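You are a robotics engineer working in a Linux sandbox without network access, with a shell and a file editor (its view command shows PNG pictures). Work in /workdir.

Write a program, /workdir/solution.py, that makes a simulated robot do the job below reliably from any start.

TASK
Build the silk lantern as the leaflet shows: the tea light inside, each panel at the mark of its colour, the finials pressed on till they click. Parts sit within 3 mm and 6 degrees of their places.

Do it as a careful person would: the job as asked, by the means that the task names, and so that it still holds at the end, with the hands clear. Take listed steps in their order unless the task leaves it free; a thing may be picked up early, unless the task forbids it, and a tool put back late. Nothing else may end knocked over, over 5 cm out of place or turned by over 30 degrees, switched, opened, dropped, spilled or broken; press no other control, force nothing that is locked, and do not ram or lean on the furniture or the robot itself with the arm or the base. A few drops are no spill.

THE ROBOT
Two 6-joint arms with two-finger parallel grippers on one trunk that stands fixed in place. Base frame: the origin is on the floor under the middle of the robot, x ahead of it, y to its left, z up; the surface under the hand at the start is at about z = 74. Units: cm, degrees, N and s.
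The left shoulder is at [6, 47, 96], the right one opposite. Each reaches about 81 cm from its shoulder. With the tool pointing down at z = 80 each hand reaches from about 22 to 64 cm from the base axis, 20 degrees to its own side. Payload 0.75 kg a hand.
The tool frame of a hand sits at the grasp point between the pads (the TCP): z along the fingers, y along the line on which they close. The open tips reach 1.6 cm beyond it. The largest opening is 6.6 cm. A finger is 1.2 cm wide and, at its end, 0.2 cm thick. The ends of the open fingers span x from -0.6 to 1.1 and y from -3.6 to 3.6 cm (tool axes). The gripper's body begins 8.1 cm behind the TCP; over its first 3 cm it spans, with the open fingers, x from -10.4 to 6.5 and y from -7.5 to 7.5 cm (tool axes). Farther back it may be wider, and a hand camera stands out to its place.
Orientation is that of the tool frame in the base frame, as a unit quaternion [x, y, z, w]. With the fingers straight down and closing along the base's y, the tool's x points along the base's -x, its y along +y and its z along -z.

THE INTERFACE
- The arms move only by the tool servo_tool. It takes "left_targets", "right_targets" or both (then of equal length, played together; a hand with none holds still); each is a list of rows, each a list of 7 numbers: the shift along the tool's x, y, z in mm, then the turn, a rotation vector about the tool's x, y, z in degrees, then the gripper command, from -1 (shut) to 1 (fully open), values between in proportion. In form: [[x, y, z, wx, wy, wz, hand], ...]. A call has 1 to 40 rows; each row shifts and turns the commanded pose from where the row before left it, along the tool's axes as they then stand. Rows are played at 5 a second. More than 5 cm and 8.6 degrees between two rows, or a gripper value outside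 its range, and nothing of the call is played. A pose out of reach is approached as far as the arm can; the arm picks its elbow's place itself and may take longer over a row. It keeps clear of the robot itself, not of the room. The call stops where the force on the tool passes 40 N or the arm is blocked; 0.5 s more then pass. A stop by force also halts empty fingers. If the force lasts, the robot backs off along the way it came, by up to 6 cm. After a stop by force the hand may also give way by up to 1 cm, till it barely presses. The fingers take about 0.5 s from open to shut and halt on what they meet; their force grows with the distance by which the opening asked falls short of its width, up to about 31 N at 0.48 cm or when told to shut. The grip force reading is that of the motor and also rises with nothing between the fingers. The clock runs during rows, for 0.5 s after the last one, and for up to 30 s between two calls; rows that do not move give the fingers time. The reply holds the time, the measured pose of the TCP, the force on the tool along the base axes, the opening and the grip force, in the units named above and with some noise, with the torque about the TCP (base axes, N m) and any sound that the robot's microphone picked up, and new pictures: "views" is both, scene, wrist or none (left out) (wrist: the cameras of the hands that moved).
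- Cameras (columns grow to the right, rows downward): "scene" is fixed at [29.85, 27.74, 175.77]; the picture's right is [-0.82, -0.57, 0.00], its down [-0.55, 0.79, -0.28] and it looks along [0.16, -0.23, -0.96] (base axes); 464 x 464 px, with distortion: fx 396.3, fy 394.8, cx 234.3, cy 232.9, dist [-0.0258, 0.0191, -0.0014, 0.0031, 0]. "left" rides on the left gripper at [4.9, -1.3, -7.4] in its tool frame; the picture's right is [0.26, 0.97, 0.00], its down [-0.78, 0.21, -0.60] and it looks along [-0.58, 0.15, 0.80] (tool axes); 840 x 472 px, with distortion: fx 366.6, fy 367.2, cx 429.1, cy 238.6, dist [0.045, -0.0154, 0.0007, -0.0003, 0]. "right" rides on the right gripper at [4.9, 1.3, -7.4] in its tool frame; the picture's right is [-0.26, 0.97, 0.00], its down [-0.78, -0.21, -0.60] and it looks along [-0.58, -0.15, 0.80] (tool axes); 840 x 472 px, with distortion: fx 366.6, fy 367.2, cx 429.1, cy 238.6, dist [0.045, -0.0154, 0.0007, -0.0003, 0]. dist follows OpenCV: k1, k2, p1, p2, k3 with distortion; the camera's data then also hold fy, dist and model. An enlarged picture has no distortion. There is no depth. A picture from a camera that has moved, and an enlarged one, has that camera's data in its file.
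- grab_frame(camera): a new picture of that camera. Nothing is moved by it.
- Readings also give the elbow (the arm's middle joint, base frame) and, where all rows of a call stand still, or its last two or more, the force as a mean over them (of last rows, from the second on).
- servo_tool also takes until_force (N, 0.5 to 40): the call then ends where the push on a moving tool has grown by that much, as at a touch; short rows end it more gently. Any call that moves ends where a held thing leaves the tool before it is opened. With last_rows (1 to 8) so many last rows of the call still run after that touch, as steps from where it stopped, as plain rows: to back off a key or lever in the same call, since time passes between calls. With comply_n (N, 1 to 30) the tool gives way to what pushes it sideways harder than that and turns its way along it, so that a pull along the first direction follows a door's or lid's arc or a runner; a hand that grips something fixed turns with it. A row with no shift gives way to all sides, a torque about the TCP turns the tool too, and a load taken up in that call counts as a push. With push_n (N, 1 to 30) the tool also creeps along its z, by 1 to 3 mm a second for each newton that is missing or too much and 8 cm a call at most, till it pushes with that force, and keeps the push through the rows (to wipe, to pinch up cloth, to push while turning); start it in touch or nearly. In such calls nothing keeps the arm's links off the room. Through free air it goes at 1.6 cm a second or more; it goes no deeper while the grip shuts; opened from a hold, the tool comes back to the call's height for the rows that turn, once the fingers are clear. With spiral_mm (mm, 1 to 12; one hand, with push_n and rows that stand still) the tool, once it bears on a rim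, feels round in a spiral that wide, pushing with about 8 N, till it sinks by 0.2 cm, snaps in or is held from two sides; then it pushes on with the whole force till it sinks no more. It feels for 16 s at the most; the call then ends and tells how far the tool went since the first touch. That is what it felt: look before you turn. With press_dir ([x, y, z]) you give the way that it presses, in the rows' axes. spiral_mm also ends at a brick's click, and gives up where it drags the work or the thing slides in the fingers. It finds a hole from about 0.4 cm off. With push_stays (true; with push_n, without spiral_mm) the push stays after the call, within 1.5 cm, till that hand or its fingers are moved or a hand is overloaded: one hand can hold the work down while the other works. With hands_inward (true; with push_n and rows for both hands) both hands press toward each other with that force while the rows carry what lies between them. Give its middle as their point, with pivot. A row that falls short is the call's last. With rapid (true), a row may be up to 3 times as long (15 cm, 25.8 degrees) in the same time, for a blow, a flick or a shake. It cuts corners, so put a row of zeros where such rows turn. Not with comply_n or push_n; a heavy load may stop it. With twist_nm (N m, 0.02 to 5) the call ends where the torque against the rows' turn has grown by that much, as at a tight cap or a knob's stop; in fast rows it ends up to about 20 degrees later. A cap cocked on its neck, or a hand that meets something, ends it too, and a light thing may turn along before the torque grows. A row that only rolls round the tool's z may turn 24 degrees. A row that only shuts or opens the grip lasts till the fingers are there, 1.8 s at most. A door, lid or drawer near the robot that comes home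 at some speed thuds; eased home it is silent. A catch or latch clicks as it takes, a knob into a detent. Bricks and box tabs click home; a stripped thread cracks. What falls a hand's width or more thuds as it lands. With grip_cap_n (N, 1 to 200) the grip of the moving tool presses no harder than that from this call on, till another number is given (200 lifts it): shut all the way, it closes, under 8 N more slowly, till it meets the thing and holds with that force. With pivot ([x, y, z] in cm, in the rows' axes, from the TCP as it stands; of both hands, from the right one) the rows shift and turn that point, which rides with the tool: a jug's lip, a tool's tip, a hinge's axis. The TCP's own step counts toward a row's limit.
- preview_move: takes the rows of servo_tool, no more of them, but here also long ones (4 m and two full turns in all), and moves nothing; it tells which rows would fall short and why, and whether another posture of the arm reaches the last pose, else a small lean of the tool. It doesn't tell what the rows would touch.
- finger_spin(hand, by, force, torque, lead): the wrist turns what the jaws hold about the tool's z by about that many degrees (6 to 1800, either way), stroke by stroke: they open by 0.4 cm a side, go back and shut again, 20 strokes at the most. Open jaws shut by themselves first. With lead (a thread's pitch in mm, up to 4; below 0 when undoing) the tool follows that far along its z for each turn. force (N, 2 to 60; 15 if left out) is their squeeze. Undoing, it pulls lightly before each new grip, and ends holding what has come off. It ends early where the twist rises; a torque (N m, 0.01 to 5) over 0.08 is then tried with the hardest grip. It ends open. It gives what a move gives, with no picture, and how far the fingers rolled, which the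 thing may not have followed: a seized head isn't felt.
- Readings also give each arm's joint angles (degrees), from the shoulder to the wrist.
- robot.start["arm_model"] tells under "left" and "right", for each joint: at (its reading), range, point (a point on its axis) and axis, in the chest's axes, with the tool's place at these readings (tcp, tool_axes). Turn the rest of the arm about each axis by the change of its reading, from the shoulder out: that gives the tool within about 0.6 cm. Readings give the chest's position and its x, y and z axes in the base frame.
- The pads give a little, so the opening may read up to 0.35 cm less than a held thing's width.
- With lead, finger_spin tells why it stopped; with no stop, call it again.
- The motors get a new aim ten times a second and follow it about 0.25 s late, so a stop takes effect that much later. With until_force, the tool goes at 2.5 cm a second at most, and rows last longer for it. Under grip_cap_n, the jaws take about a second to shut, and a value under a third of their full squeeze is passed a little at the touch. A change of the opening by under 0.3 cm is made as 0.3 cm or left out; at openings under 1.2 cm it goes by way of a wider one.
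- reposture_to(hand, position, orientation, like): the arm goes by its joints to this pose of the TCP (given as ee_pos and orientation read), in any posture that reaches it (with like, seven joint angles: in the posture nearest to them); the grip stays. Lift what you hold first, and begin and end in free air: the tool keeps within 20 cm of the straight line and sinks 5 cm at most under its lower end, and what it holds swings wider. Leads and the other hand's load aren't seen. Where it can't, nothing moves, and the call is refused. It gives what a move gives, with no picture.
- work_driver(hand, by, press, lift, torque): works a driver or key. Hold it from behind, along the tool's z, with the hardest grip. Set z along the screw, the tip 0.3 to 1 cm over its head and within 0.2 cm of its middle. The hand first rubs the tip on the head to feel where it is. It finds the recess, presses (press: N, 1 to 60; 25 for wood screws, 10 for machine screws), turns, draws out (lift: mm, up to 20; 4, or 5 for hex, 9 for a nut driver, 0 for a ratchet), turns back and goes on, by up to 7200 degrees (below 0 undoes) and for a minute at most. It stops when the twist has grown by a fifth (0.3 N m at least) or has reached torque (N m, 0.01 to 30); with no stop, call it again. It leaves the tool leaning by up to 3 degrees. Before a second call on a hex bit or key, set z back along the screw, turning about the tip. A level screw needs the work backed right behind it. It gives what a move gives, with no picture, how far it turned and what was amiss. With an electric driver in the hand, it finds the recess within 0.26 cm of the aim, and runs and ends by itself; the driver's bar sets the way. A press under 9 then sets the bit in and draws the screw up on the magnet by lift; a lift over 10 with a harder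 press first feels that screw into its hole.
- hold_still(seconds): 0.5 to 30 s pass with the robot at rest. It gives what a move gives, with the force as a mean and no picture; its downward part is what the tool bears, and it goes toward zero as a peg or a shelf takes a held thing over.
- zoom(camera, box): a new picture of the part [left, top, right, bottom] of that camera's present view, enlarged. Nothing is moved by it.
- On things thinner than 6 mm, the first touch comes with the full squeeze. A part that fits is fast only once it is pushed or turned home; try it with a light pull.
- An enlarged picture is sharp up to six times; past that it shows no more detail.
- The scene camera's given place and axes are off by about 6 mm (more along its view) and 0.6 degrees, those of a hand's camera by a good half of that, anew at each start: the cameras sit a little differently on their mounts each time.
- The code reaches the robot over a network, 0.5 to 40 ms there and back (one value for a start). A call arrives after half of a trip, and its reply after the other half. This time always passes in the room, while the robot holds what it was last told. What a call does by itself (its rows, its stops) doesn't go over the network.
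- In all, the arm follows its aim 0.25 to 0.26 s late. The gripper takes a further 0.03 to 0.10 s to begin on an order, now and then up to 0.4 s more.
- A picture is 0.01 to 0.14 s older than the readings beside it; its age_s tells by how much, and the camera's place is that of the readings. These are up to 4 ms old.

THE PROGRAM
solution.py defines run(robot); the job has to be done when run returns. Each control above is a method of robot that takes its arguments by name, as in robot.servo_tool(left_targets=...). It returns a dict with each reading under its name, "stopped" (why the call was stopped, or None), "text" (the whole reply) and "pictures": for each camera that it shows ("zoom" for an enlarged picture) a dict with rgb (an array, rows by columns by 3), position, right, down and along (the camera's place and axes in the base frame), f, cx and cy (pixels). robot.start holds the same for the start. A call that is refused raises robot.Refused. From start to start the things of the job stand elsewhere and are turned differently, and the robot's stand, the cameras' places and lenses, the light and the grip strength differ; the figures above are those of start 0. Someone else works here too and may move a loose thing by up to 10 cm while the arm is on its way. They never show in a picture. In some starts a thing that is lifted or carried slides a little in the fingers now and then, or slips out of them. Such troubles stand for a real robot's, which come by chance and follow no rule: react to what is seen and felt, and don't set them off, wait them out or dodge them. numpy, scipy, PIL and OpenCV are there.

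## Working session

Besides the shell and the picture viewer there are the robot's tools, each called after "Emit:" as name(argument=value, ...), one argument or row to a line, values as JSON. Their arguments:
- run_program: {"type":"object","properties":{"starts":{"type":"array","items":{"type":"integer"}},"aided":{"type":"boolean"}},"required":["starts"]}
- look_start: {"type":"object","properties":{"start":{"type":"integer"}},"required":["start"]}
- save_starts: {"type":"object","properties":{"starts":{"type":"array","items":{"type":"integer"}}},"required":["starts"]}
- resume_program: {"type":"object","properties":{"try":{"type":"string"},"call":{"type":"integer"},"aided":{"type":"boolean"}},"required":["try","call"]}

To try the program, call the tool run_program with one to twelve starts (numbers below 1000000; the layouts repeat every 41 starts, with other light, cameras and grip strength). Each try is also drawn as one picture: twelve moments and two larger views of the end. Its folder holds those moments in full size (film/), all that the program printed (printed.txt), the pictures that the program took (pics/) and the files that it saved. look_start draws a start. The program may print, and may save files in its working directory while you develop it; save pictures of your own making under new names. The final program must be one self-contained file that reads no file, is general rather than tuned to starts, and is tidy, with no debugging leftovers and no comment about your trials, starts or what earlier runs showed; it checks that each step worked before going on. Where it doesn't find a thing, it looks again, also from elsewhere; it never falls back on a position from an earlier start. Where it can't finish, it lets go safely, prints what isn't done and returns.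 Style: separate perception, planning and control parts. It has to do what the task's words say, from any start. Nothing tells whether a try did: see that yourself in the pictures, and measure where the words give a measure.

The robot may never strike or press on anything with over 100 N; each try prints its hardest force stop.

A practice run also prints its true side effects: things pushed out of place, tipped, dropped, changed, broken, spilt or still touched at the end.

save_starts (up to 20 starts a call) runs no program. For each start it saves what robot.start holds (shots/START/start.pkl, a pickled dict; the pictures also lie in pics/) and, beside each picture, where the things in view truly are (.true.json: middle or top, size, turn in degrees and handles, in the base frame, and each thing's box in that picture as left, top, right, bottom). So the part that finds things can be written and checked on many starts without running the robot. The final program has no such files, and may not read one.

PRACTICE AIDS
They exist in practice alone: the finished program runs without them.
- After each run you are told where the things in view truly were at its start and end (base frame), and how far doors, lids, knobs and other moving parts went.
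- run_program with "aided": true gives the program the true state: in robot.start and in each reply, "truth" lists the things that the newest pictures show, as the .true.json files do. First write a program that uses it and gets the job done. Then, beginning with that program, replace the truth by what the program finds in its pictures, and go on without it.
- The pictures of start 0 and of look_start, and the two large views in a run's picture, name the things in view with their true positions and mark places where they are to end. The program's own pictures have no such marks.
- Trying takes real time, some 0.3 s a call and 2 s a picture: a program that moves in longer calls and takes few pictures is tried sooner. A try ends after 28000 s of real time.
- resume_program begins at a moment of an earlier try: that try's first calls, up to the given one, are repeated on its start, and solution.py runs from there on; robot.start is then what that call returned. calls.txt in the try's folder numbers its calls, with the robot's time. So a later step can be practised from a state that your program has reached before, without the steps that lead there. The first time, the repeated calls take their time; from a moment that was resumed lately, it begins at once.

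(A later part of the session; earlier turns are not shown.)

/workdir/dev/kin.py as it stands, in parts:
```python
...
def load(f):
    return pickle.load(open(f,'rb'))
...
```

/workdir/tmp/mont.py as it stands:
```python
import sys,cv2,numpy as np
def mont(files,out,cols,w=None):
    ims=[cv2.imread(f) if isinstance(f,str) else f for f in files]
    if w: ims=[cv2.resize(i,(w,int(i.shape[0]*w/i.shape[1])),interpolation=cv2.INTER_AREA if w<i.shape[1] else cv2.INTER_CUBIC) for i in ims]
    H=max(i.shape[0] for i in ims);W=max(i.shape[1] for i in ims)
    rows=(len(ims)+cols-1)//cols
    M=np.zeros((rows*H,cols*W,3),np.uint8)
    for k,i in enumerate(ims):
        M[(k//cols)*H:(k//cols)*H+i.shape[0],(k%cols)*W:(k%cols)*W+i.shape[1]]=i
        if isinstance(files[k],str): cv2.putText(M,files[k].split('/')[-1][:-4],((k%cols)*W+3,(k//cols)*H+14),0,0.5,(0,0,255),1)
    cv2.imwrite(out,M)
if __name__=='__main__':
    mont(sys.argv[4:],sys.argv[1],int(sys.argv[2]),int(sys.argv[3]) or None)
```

View /workdir/tmp/a.png

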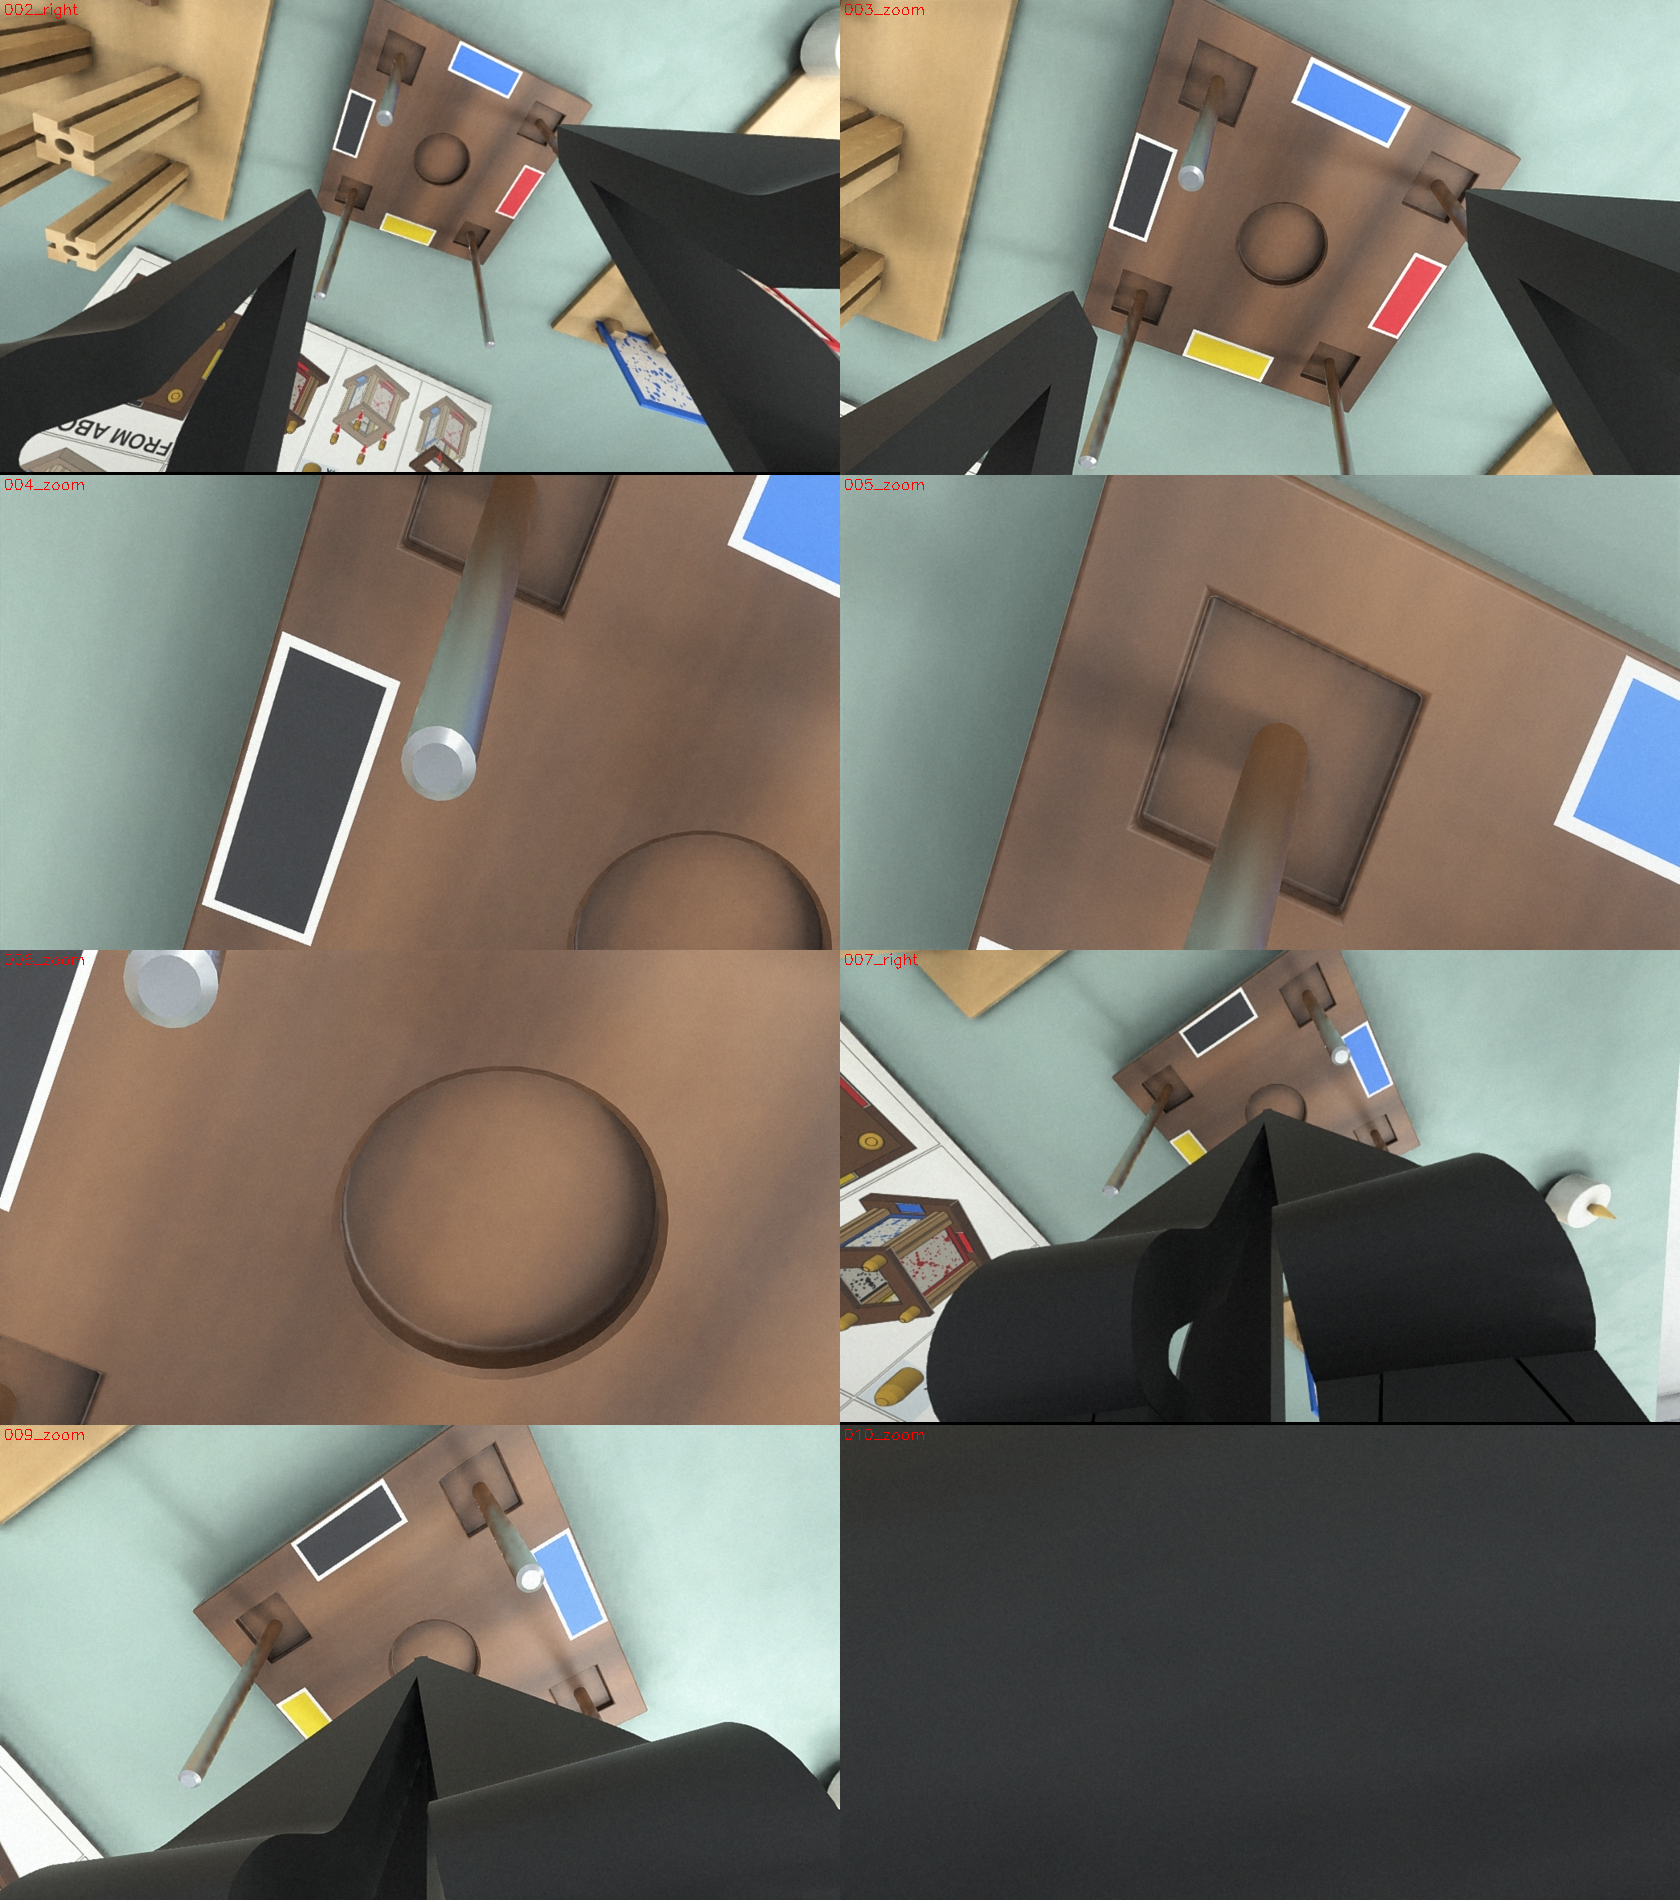

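```bash
cd /workdir; P=runs/006_start0/pics; python3 tmp/mont.py tmp/a.png 2 0 $P/{016_zoom,017_zoom,018_right,020_zoom,023_zoom,024_zoom,026_zoom,030_zoom}.png;  python3 tmp/mont.py tmp/b.png 2 0 $P/{032_zoom,035_left,037_zoom,039_zoom,040_zoom,043_zoom,044_zoom,046_zoom}.png
```

```text
(no output)
```

View /workdir/tmp/a.png

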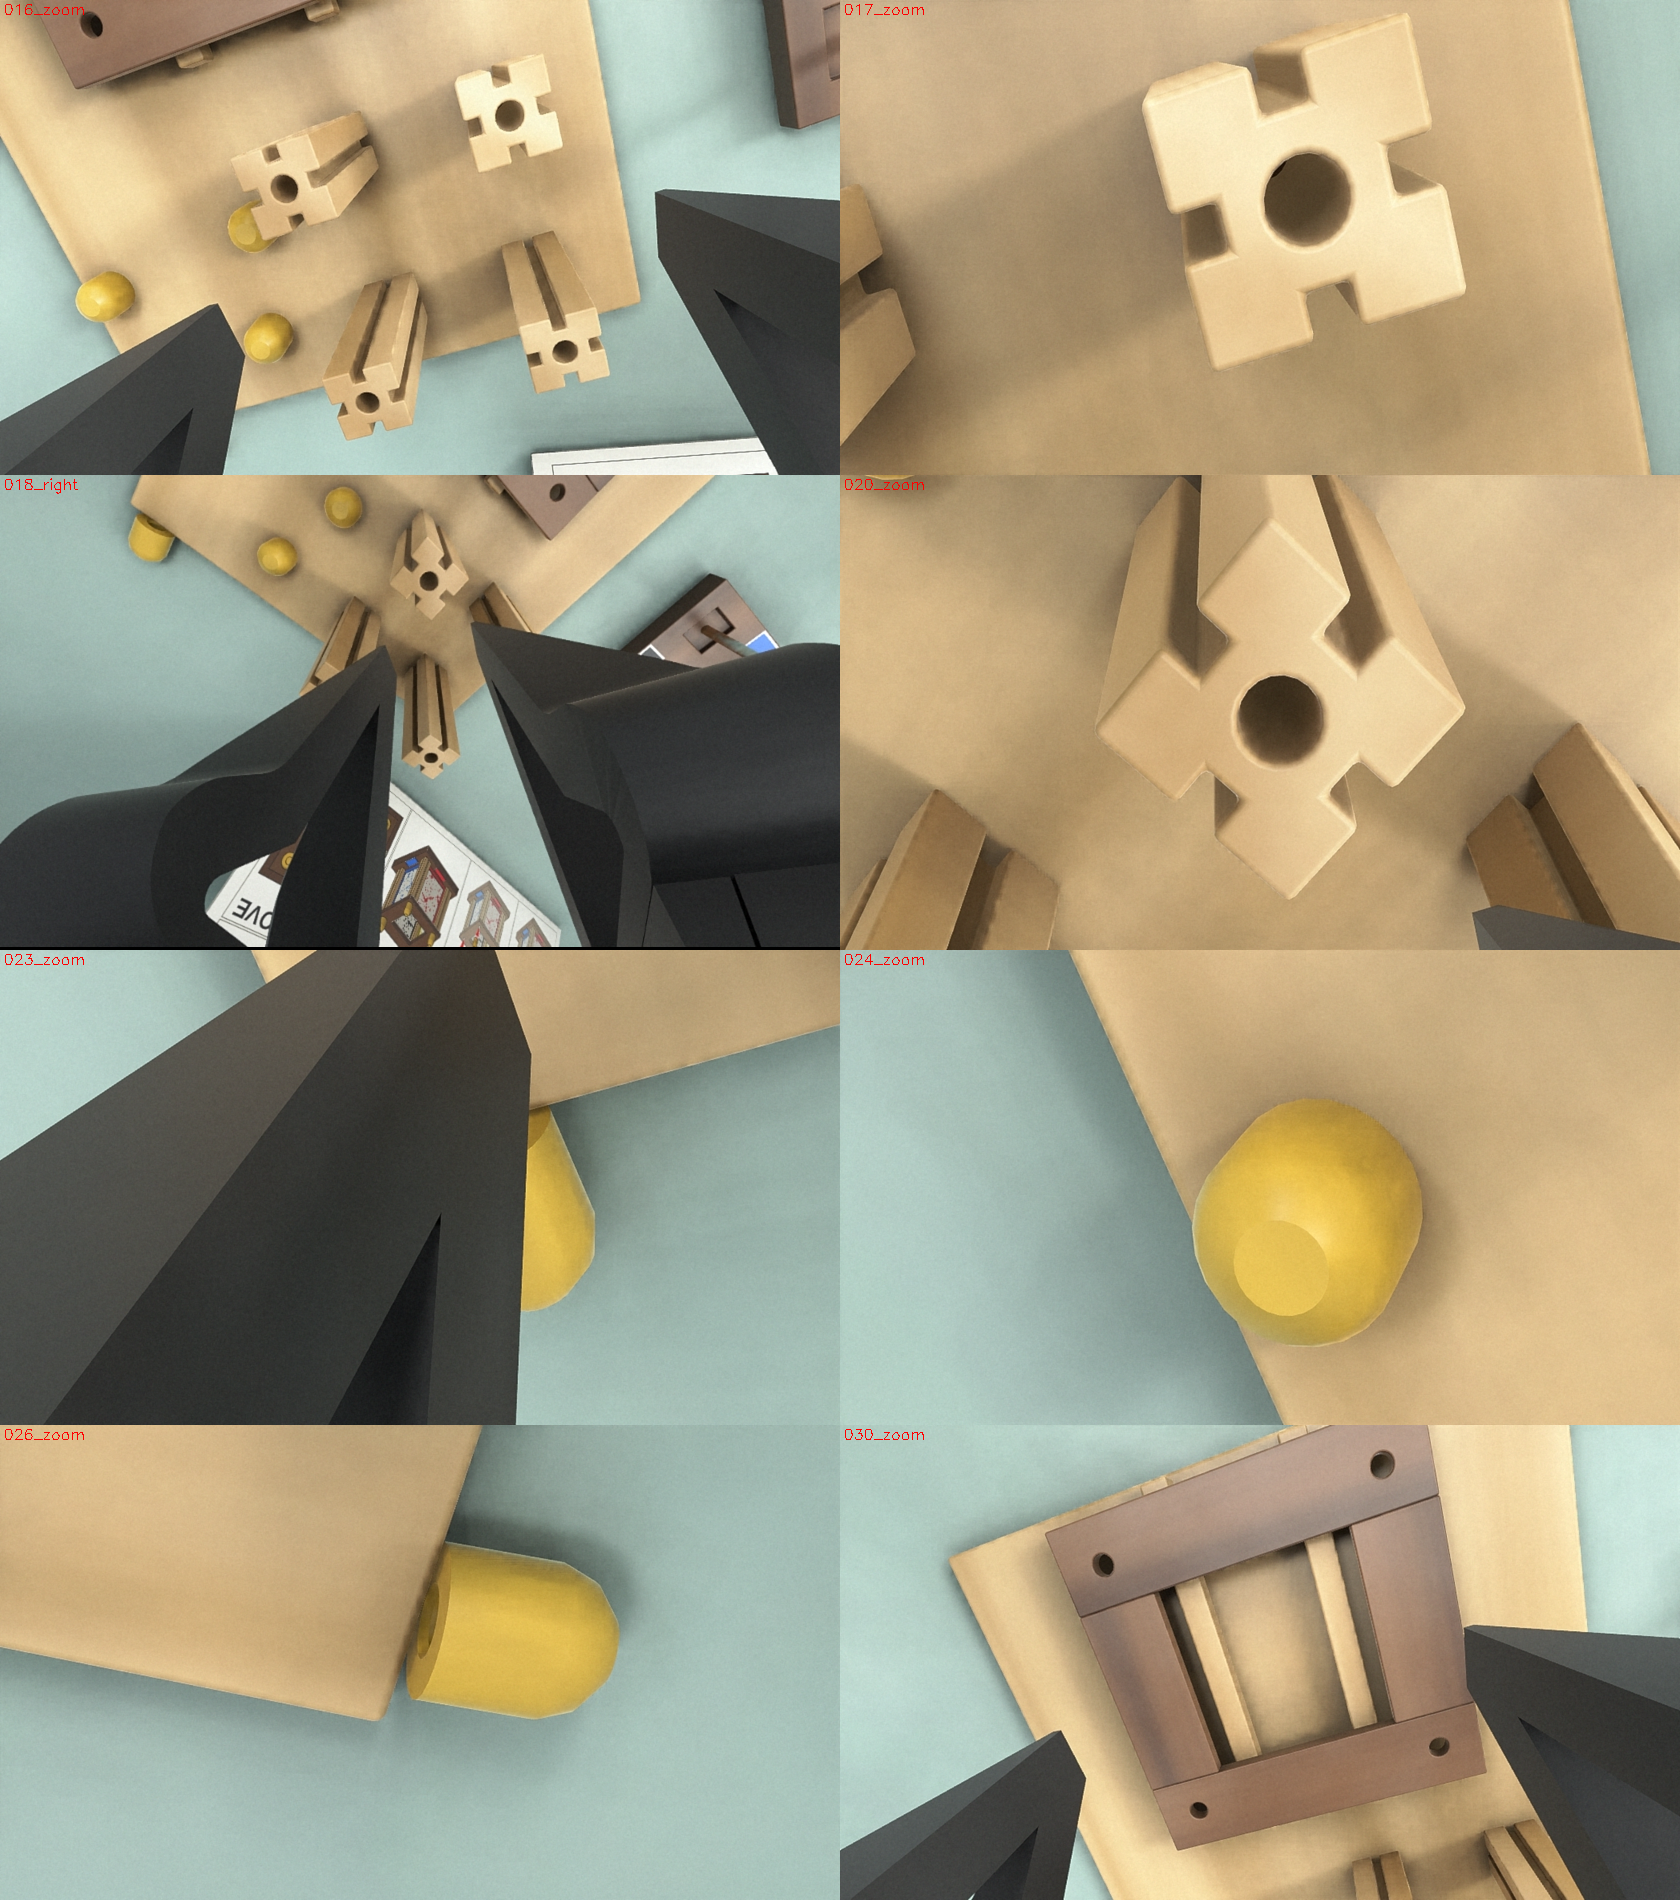

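View /workdir/tmp/b.png

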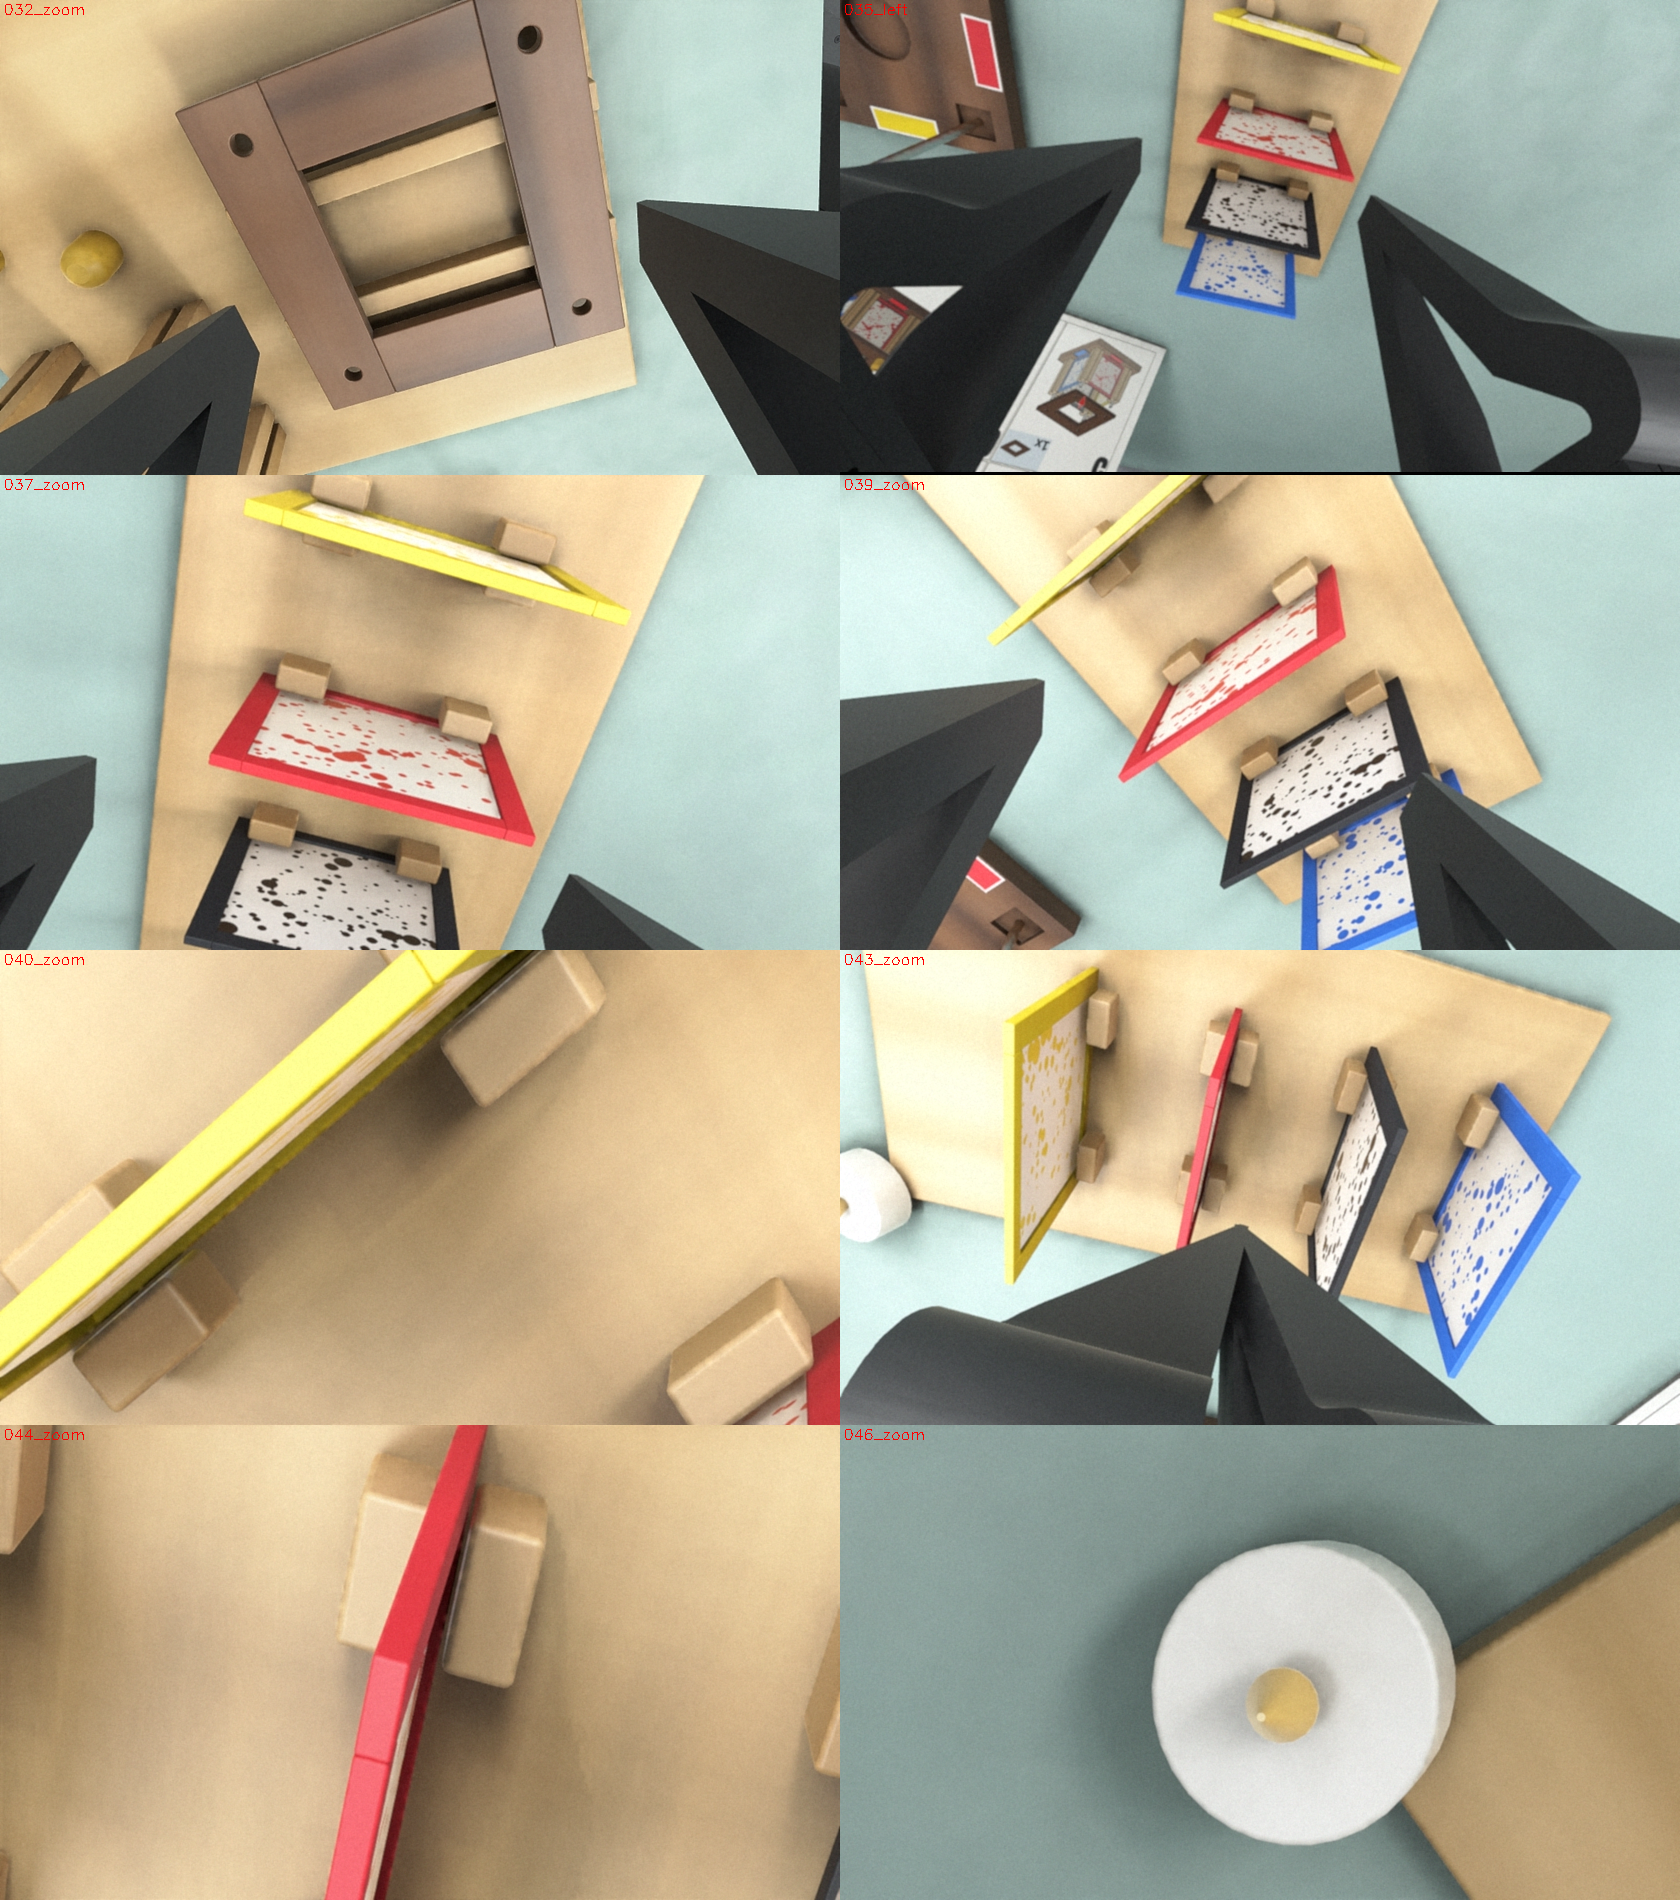

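```bash
cd /workdir; cat > dev/met.py <<'E'
"""Development-only metrology: edge fit with free dimensions."""
import numpy as np, cv2, pickle
from scipy.spatial.transform import Rotation as Rot
from scipy.ndimage import map_coordinates, gaussian_filter1d
np.set_printoptions(precision=3,suppress=True,linewidth=200)
def rv(w): return cv2.Rodrigues(np.asarray(w,float))[0]
def lg(R): return Rot.from_matrix(R).as_rotvec()
def T(R=np.eye(3),p=(0,0,0)):
    M=np.eye(4);M[:3,:3]=R;M[:3,3]=p;return M
def Rz(a): return rv([0,0,np.radians(a)])
inv=np.linalg.inv
def ap(M,X): return X@M[:3,:3].T+M[:3,3]
def nudge(M,d): return T(rv(d[3:])@M[:3,:3],M[:3,3]+d[:3])
class View:
    def __init__(s,p,off=0.):
        s.bgr=cv2.imdecode(p['png'],1) if 'png' in p else p['rgb'][:,:,::-1].copy()
        s.im=s.bgr.astype(np.float32); s.f=p['f'];s.fy=p.get('fy',p['f']);s.cx=p['cx']+off;s.cy=p['cy']+off;s.dist=p.get('dist')
        R=np.array([p['right'],p['down'],p['along']]).T;u,_,v=np.linalg.svd(R);s.read=T(u@v,p['position'])
        s.h,s.w=s.im.shape[:2]
        b=cv2.GaussianBlur(s.im,(0,0),2); d=((b.max(2)<105)&(b.max(2)-b.min(2)<16)).astype(np.uint8)
        n,l,st,_=cv2.connectedComponentsWithStats(d); m=np.zeros_like(d)
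        for i in range(1,n):
            x,y,w,h,a=st[i]
            if (y+h>=s.h or x==0 or x+w>=s.w) and a>3000: m[l==i]=1
        s.mask=cv2.dilate(m,np.ones((11,11),np.uint8))>0
    def proj(s,X):
        x=X[...,0]/X[...,2];y=X[...,1]/X[...,2]
        if s.dist is not None:
            k1,k2,p1,p2,k3=s.dist;r=x*x+y*y;k=1+k1*r+k2*r*r
            x,y=x*k+2*p1*x*y+p2*(r+2*x*x),y*k+p1*(r+2*y*y)+2*p2*x*y
        return np.stack([s.f*x+s.cx,s.fy*y+s.cy],-1)
    def rays(s,uv):
        K=np.array([[s.f,0,s.cx],[0,s.fy,s.cy],[0,0,1]])
        x=cv2.undistortPoints(np.array(uv,float).reshape(-1,1,2),K,None if s.dist is None else np.array(s.dist,float))[:,0]
        return np.c_[x,np.ones(len(x))]
def shots(f,off=0.):
    out=[];last={};cur={}
    for name,kw,rep in pickle.load(open(f,'rb')):
        if 'left_ee_pos' in rep or 'right_ee_pos' in rep: last={**last,**rep}
        if name in('servo_tool','hold_still'):
            for h in('left','right'):
                if h+'_targets' in kw: cur.pop(h,None)
        for c,p in rep['pictures'].items():
            cam=kw['camera'] if c=='zoom' else c
            v=View(p,off)
            if cam not in cur or np.abs(cur[cam]['read']-v.read).max()>.03:
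                cur[cam]=dict(cam=cam,views=[],read=v.read,pose=v.read.copy(),rep=last);out.append(cur[cam])
            cur[cam]['views'].append(v)
    return out
def seg(a,b,n,pol=0,tag=''):
    a=np.array(a,float);b=np.array(b,float);t=np.linspace(0,1,n+2)[1:-1,None]*.9+.05
    return a+(b-a)*t,np.tile((b-a)/np.linalg.norm(b-a),(n,1)),np.full(n,pol),[tag]*n
def poly(P,n,pol=0,tag=''): return [seg(P[i],P[(i+1)%len(P)],n,pol,tag) for i in range(len(P))]
def rect(cx,cy,hx,hy,z,n,pol=0,tag='',k=0):
    P=np.array([[cx-hx,cy-hy,z],[cx+hx,cy-hy,z],[cx+hx,cy+hy,z],[cx-hx,cy+hy,z]])@Rz(90*k).T
    return poly(P,n,pol,tag)
def ring(x,y,z,r,n,pol=0,tag=''):
    a=np.arange(n)*2*np.pi/n;c,s=np.cos(a),np.sin(a)
    return [(np.c_[x+r*c,y+r*s,np.full(n,z)],np.c_[-s,c,0*c],np.full(n,pol),[tag]*n)]
def limb(x,y,r0,z0,r1,z1,eye,n,tag=''):
    e=eye-[x,y,0];k=(r1-r0)/(z1-z0);c=np.clip((r0+k*(e[2]-z0))/np.hypot(e[0],e[1]),-1,1);out=[]
    for sg in(1,-1):
        a=np.arctan2(e[1],e[0])+sg*np.arccos(c);d=np.array([np.cos(a),np.sin(a),0])
        out.append(seg(r0*d+[x,y,z0],r1*d+[x,y,z1],n,0,tag))
    return out
def cat(L): return np.vstack([l[0] for l in L]),np.vstack([l[1] for l in L]),np.concatenate([l[2] for l in L]),np.array(sum([l[3] for l in L],[]))
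def hidden(eye,P,boxes,eps=.03):
    hid=np.zeros(len(P),bool);d=P-eye;d[np.abs(d)<1e-9]=1e-9
    for c,h in boxes:
        c=np.array(c,float);h=np.array(h,float)-eps
        a=(c-h-eye)/d;b=(c+h-eye)/d
        t0=np.minimum(a,b).max(1);t1=np.maximum(a,b).min(1)
        hid|=(t0<t1)&(t0<1)&(t1>0)
    return hid
def measure(v,uv,n,pol,rng):
    d=np.arange(-rng-3,rng+3.01,.5);t=np.c_[-n[:,1],n[:,0]]
    prof=0
    for o in(-2,-1,0,1,2):
        X=uv[:,None]+n[:,None]*d[None,:,None]+t[:,None]*o
        prof=prof+cv2.remap(v.im,X[...,0].astype(np.float32),X[...,1].astype(np.float32),cv2.INTER_LINEAR,borderMode=cv2.BORDER_REPLICATE)/5
    g=gaussian_filter1d(prof,1.6,axis=1,order=1)*2
    m=np.linalg.norm(g,axis=2)/1.73; L=g.mean(2)
    m=np.where(pol[:,None]*L<0,0,m)
    sc=m*np.exp(-.5*(d/(rng*.7))**2); pk=(m[:,1:-1]>=m[:,:-2])&(m[:,1:-1]>m[:,2:]);sc=sc[:,1:-1]*pk*(np.abs(d[1:-1])<=rng)
    i=sc.argmax(1)+1;r=np.arange(len(uv));a,b,c=m[r,i-1],m[r,i],m[r,i+1]
    return d[i]+.25*(a-c)/np.minimum(a-2*b+c,-1e-6),np.where(sc.max(1)>0,b,0)
def fit(S,bodies,dims,free,rngs=(8,5,3,2,2,2),camfree=True,verbose=False):
    """bodies: dicts with pose, make(dims,eye)->(edges,boxes), dof (6 flags), optional shots list."""
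    for rng in rngs:
        nb=len(bodies);N=6*len(S)+6*nb+len(free);A=[];B=[];W=[];tags=[];sid=[]
        for si,s in enumerate(S):
            for v in s['views']:
                v.dbg=[]
                for bi,b in enumerate(bodies):
                    if 'shots' in b and not any(s is x for x in b['shots']):continue
                    M=inv(s['pose'])@b['pose'];eye=inv(M)[:3,3]
                    E,boxes=b['make'](dims,eye);P,Tn,pol,tg=cat(E);X=ap(M,P)
                    uv=v.proj(X);ok=(X[:,2]>2)&(uv[:,0]>5)&(uv[:,0]<v.w-6)&(uv[:,1]>5)&(uv[:,1]<v.h-6)&(np.abs(X[:,0]/X[:,2])<1.3)&(np.abs(X[:,1]/X[:,2])<.8)
                    ok[ok]=~v.mask[uv[ok,1].astype(int),uv[ok,0].astype(int)]|b.get('dark',False)
                    ok&=~hidden(eye,P,boxes)
                    for o in bodies:
                        if o is not b:
                            Mo=inv(o['pose']);eo=ap(Mo,s['pose'][:3,3]);ok&=~hidden(eo,ap(Mo@b['pose'],P),o['make'](dims,eo)[1],-.05)
                    if ok.sum()<4:continue
                    uv=uv[ok];t=v.proj(ap(M,P+.01*Tn))[ok]-uv;t/=np.linalg.norm(t,axis=1)[:,None];n=np.c_[t[:,1],-t[:,0]]
                    d,m=measure(v,uv,n,pol[ok],rng*(max(1,v.f/800) if rng>2 else 1))
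                    Xw=ap(b['pose'],P[ok]);J=np.zeros((ok.sum(),N));C=inv(s['pose'])
                    G=np.stack([((v.proj(ap(C,Xw+e*1e-4))-uv)*n).sum(1)/1e-4 for e in np.eye(3)],1)
                    J[:,6*si:6*si+3]=-G;J[:,6*si+3:6*si+6]=-np.cross(Xw-s['pose'][:3,3],G)
                    k=6*len(S)+6*bi;J[:,k:k+3]=G;J[:,k+3:k+6]=np.cross(Xw-b['pose'][:3,3],G)
                    for j,name in enumerate(free):
                        P2=cat(b['make']({**dims,name:dims[name]+1e-4},eye)[0])[0]
                        J[:,N-len(free)+j]=((v.proj(ap(M,P2[ok]))-uv)*n).sum(1)/1e-4
                    A.append(J);B.append(d);W.append(m*m/(m*m+25));tags+=list(tg[ok]);sid+=[si]*len(d);v.dbg.append((uv,n,d,m))
        A=np.vstack(A);B=np.concatenate(B);W=np.concatenate(W)
        pr=np.r_[np.tile([1/3.**2]*3+[1/.2**2]*3,len(S))*(1 if camfree else 1e12),np.concatenate([np.where(b['dof'],1.,1e12) for b in bodies]),np.full(len(free),1/.1**2)]
        x=np.zeros(N)
        for c in(rng,rng*.5,max(.4,rng*.25),max(.4,rng*.2)):
            w=W/(1+((B-A@x)/c)**2)**2
            H=(A.T*w)@A/.25+np.diag(pr);x=np.linalg.solve(H,(A.T*w)@B/.25)
        for si,s in enumerate(S):s['pose']=nudge(s['pose'],x[6*si:6*si+6])
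        for bi,b in enumerate(bodies):b['pose']=nudge(b['pose'],x[6*len(S)+6*bi:][:6])
        for j,name in enumerate(free):dims[name]+=x[N-len(free)+j]
    r=B-A@x;cov=inv(H);sd=np.sqrt(np.diag(cov));tags=np.array(tags)
    for si,s in enumerate(S): s['cov']=cov[6*si:6*si+6,6*si:6*si+6]; k=np.array(sid)==si; s['good']=((np.abs(r[k])<.7)&(W[k]>.3)).sum(),k.sum()
    if verbose:
        for j,name in enumerate(free):print(f'  {name}={dims[name]:.4f}+-{sd[N-len(free)+j]:.4f}')
        for t in sorted(set(tags)):
            k=tags==t;g=k&(np.abs(r)<1)&(W>.3);print(f'  {t}: n={k.sum()} good={g.sum()/k.sum():.2f} mean={r[g].mean() if g.any() else 0:.2f} sd={r[g].std() if g.any() else 0:.2f}')
def draw(v,z=1):
    im=cv2.resize(v.bgr,None,fx=z,fy=z,interpolation=cv2.INTER_CUBIC)
    for uv,n,d,m in getattr(v,'dbg',[]):
        for p,dd,mm in zip(uv,d,m):
            cv2.circle(im,tuple(np.round(((p+.5)*z-.5)*16).astype(int).tolist()),16,(0,255,0) if abs(dd)<.8 and mm>3 else (0,0,255),-1,cv2.LINE_AA,4)
    return im
BD=dict(h=7.4,th=1.2,mc=6.5,mx=.75,my=1.95,ix=.6,iy=1.8,mz=0.02,pk=1.25,rr=2.05,rod=.3,top=12.6,tip=.22,ch=.08,sp=5.)
def make_base(D,eye):
    z=D['th'];E=rect(0,0,D['h'],D['h'],z,24,0,'plate');bx=[((0,0,z/2),(D['h'],D['h'],z/2))]
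    E+=rect(0,0,D['h'],D['h'],0,12,0,'foot')
    for k in range(4):
        E+=rect(D['mc'],0,D['mx'],D['my'],z+D['mz'],10,-1,'markout',k)+rect(D['mc'],0,D['ix'],D['iy'],z+D['mz'],10,1,'markin',k)
        E+=rect(D['sp'],D['sp'],D['pk'],D['pk'],z,6,0,'pocket',k)
        x,y,_=Rz(90*k)@[D['sp'],D['sp'],0]
        E+=ring(x,y,D['top'],D['tip'],12,0,'tip')+ring(x,y,D['top']-D['ch'],D['rod'],16,0,'neck')+limb(x,y,D['rod'],z,D['rod'],D['top']-.1,eye,16,'rod')
        E+=[seg(Rz(90*k)@[D['h'],D['h'],0],Rz(90*k)@[D['h'],D['h'],z],3,0,'corner')]
        bx.append(((x,y,6.2),(.24,.24,6.2)))
    E+=ring(0,0,z,D['rr'],30,0,'recess')
    return E,bx
def find_marks(v):
    b=cv2.GaussianBlur(v.im,(0,0),1);B,G,R=b[...,0],b[...,1],b[...,2];out={}
    for name,m in dict(blue=(B>1.5*R)&(B>1.15*G)&(B>70),red=(R>1.9*G)&(R>1.7*B)&(R>90),yellow=(R>1.9*B)&(G>.8*R)&(R>90),black=(b.max(2)<90)&(B>R*.97)&~v.mask).items():
        n,l,st,c=cv2.connectedComponentsWithStats(m.astype(np.uint8));out[name]=[(c[i],st[i,4]) for i in range(1,n) if st[i,4]>60]
    return out
E
cat > tmp/an3.py <<'E'
import sys; sys.path.insert(0,'dev'); sys.path.insert(0,'tmp')
from met import *
from mont import mont
S=shots('runs/006_start0/log.pkl')
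for i,s in enumerate(S): print(i,s['cam'],len(s['views']),s['read'][:3,3])
Bp=T(Rz(-178),[47.6,-.8,74])
for i in (3,4,5,16,17):
    s=S[i];v=s['views'][0]
    P=np.array([Rz(90*k)@[6.5,0,1.2] for k in range(4)])
    print(i,v.proj(ap(inv(s['read'])@Bp,P)).round().tolist(),{k:[(c.round().tolist(),int(a)) for c,a in x if a>300] for k,x in find_marks(v).items()})
E
python3 tmp/an3.py
```

```text
0 scene 1 [ 29.85  27.74 175.77]
1 right 1 [ 28.45 -10.82 106.17]
2 left 1 [ 23.07   6.83 114.6 ]
3 right 5 [ 37.85  -6.45 100.27]
4 right 4 [ 43.07 -10.12  98.5 ]
5 right 2 [32.14 -3.3  96.86]
6 right 3 [ 48.94 -18.74 101.74]
7 right 3 [ 47.86 -26.84  98.76]
8 right 3 [ 48.59 -30.02  95.57]
9 right 3 [ 53.93 -24.83  96.9 ]
10 right 2 [ 34.73 -22.94  99.52]
11 right 2 [ 37.01 -33.48  98.41]
12 left 3 [ 38.7   23.29 101.15]
13 left 3 [ 40.52  30.61 100.36]
14 left 3 [ 45.46  34.35 101.06]
15 left 2 [24.66 21.81 96.08]
16 left 2 [37.94  4.9  99.72]
17 left 2 [42.86  9.3  99.36]
3 [[477.0, 68.0], [344.0, 111.0], [392.0, 219.0], [502.0, 190.0]] {'blue': [([484.0, 70.0], 1561), ([646.0, 387.0], 1278)], 'red': [([519.0, 192.0], 739)], 'yellow': [([142.0, 107.0], 899), ([407.0, 229.0], 631)], 'black': [([353.0, 123.0], 1044)]}
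4 [[520.0, 111.0], [376.0, 61.0], [348.0, 194.0], [466.0, 226.0]] {'blue': [([526.0, 110.0], 1494), ([471.0, 440.0], 358)], 'red': [], 'yellow': [([31.0, 191.0], 341), ([349.0, 198.0], 470), ([58.0, 437.0], 908)], 'black': [([365.0, 53.0], 1196), ([378.0, 73.0], 1640)]}
5 [[447.0, 88.0], [347.0, 175.0], [432.0, 242.0], [528.0, 182.0]] {'blue': [([461.0, 92.0], 1683)], 'red': [], 'yellow': [([206.0, 251.0], 380), ([455.0, 249.0], 513)], 'black': []}
16 [[376.0, 76.0], [360.0, 200.0], [474.0, 222.0], [515.0, 109.0]] {'blue': [([386.0, 87.0], 1368)], 'red': [([520.0, 120.0], 1131)], 'yellow': [([481.0, 230.0], 605)], 'black': [([729.0, 77.0], 752), ([368.0, 205.0], 569)]}
17 [[343.0, 127.0], [400.0, 231.0], [512.0, 195.0], [474.0, 71.0]] {'blue': [([351.0, 125.0], 984)], 'red': [([481.0, 73.0], 1427)], 'yellow': [([518.0, 194.0], 768)], 'black': []}
```

```bash
cd /workdir; cat > tmp/an3.py <<'E'
import sys; sys.path.insert(0,'dev'); sys.path.insert(0,'tmp')
from met import *
from mont import mont
off=float(sys.argv[1])
S=shots('runs/006_start0/log.pkl',off)
Bp=T(Rz(-178),[47.6,-.8,74])
base=dict(pose=Bp,make=make_base,dof=[0]*6)
pts={3:{0:[484,70],1:[353,123],2:[407,229],3:[519,192]},4:{0:[526,110],1:[378,73],2:[349,198]},5:{0:[461,92],2:[455,249]},16:{0:[386,87],1:[368,205],2:[481,230],3:[520,120]},17:{0:[351,125],2:[518,194],3:[481,73]}}
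from scipy.optimize import least_squares
U=[]
for i,d in pts.items():
    s=S[i];v=s['views'][0];P=ap(Bp,np.array([Rz(90*k)@[6.5,0,1.2] for k in d]))
    f=lambda x:np.r_[(v.proj(ap(inv(nudge(s['read'],x)),P))-np.array(list(d.values()))).ravel(),x[:3]/.7,x[3:]/.05]
    s['pose']=nudge(s['read'],least_squares(f,np.zeros(6)).x);U.append(s)
D=dict(BD)
def mk(D,e):
    E,b=make_base(D,e);return [x for x in E if x[3][0] in('plate','markout','markin')],b
base['make']=mk
fit(U,[base],D,[],rngs=(12,8,5))
fit(U,[base],D,['mc','mx','my','ix','iy'],rngs=(8,5,3,3))
base['make']=make_base
fit(U,[base],D,['mc','mx','my','ix','iy','top','sp','rod','tip','rr','pk'],rngs=(8,8,5,3,3))
fit(U,[base],D,['mc','mx','my','ix','iy','top','sp','rod','tip','rr','pk','ch','mz'],rngs=(3,3,2,2,2),verbose=True)
for s in U:
    print(s['cam'],s['good'],'dp',s['pose'][:3,3]-s['read'][:3,3],'dr',np.degrees(lg(s['pose'][:3,:3]@s['read'][:3,:3].T)),'sd',np.sqrt(np.diag(s['cov']))*([1]*3+[57.3]*3))
mont([draw(S[3]['views'][1]),draw(S[3]['views'][3]),draw(S[4]['views'][1]),draw(S[16]['views'][1])],'tmp/a.png',2)
E
python3 tmp/an3.py 0; python3 tmp/an3.py -0.5 | grep -E "mark|plate|left|right"
```

```text
  mc=6.4702+-0.0012
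  mx=0.6930+-0.0012
  my=1.9986+-0.0010
  ix=0.8674+-0.0010
  iy=2.1701+-0.0011
  top=12.0599+-0.0708
  sp=5.0171+-0.0011
  rod=0.2986+-0.0007
  tip=0.1874+-0.1000
  rr=2.0499+-0.0021
  pk=1.1838+-0.0011
  ch=0.0643+-0.0708
  mz=0.0638+-0.0036
  corner: n=40 good=1.00 mean=0.06 sd=0.29
  foot: n=148 good=0.28 mean=-0.29 sd=0.68
  markin: n=1322 good=0.97 mean=-0.07 sd=0.24
  markout: n=1296 good=0.98 mean=0.12 sd=0.29
  neck: n=232 good=0.90 mean=-0.06 sd=0.35
  plate: n=745 good=0.80 mean=0.01 sd=0.47
  pocket: n=759 good=0.97 mean=-0.03 sd=0.32
  recess: n=297 good=0.66 mean=-0.04 sd=0.39
  rod: n=854 good=0.85 mean=0.02 sd=0.41
right (np.int64(1334), np.int64(1629)) dp [ 0.193 -0.073 -0.639] dr [-0.16   0.927 -4.364] sd [0.006 0.004 0.006 0.01  0.014 0.008]
right (np.int64(784), np.int64(952)) dp [ 0.092 -0.078 -0.66 ] dr [-0.138  1.049 -4.386] sd [0.005 0.008 0.007 0.021 0.012 0.013]
right (np.int64(745), np.int64(853)) dp [ 0.311 -0.137 -0.691] dr [ 0.221  0.877 -4.553] sd [0.012 0.014 0.015 0.034 0.037 0.017]
left (np.int64(1110), np.int64(1333)) dp [-0.084  0.911  0.237] dr [-2.168  1.819 -0.291] sd [0.009 0.008 0.009 0.019 0.021 0.013]
left (np.int64(793), np.int64(926)) dp [0.198 0.889 0.047] dr [-2.292  1.556 -0.241] sd [0.009 0.01  0.009 0.024 0.02  0.017]
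  markin: n=1323 good=0.99 mean=-0.07 sd=0.24
  markout: n=1296 good=0.97 mean=0.12 sd=0.27
  plate: n=744 good=0.78 mean=0.04 sd=0.47
right (np.int64(1330), np.int64(1624)) dp [ 0.207 -0.059 -0.689] dr [-0.222  0.951 -4.393] sd [0.005 0.004 0.006 0.009 0.013 0.008]
right (np.int64(798), np.int64(953)) dp [ 0.085 -0.08  -0.697] dr [-0.166  1.011 -4.443] sd [0.005 0.008 0.007 0.02  0.014 0.013]
right (np.int64(756), np.int64(852)) dp [ 0.32  -0.148 -0.713] dr [ 0.2    0.925 -4.573] sd [0.011 0.014 0.014 0.033 0.035 0.017]
left (np.int64(1146), np.int64(1334)) dp [-0.083  0.91   0.204] dr [-2.193  1.866 -0.315] sd [0.008 0.008 0.009 0.019 0.02  0.013]
left (np.int64(798), np.int64(926)) dp [0.199 0.889 0.016] dr [-2.287  1.611 -0.265] sd [0.008 0.01  0.009 0.024 0.019 0.017]
```

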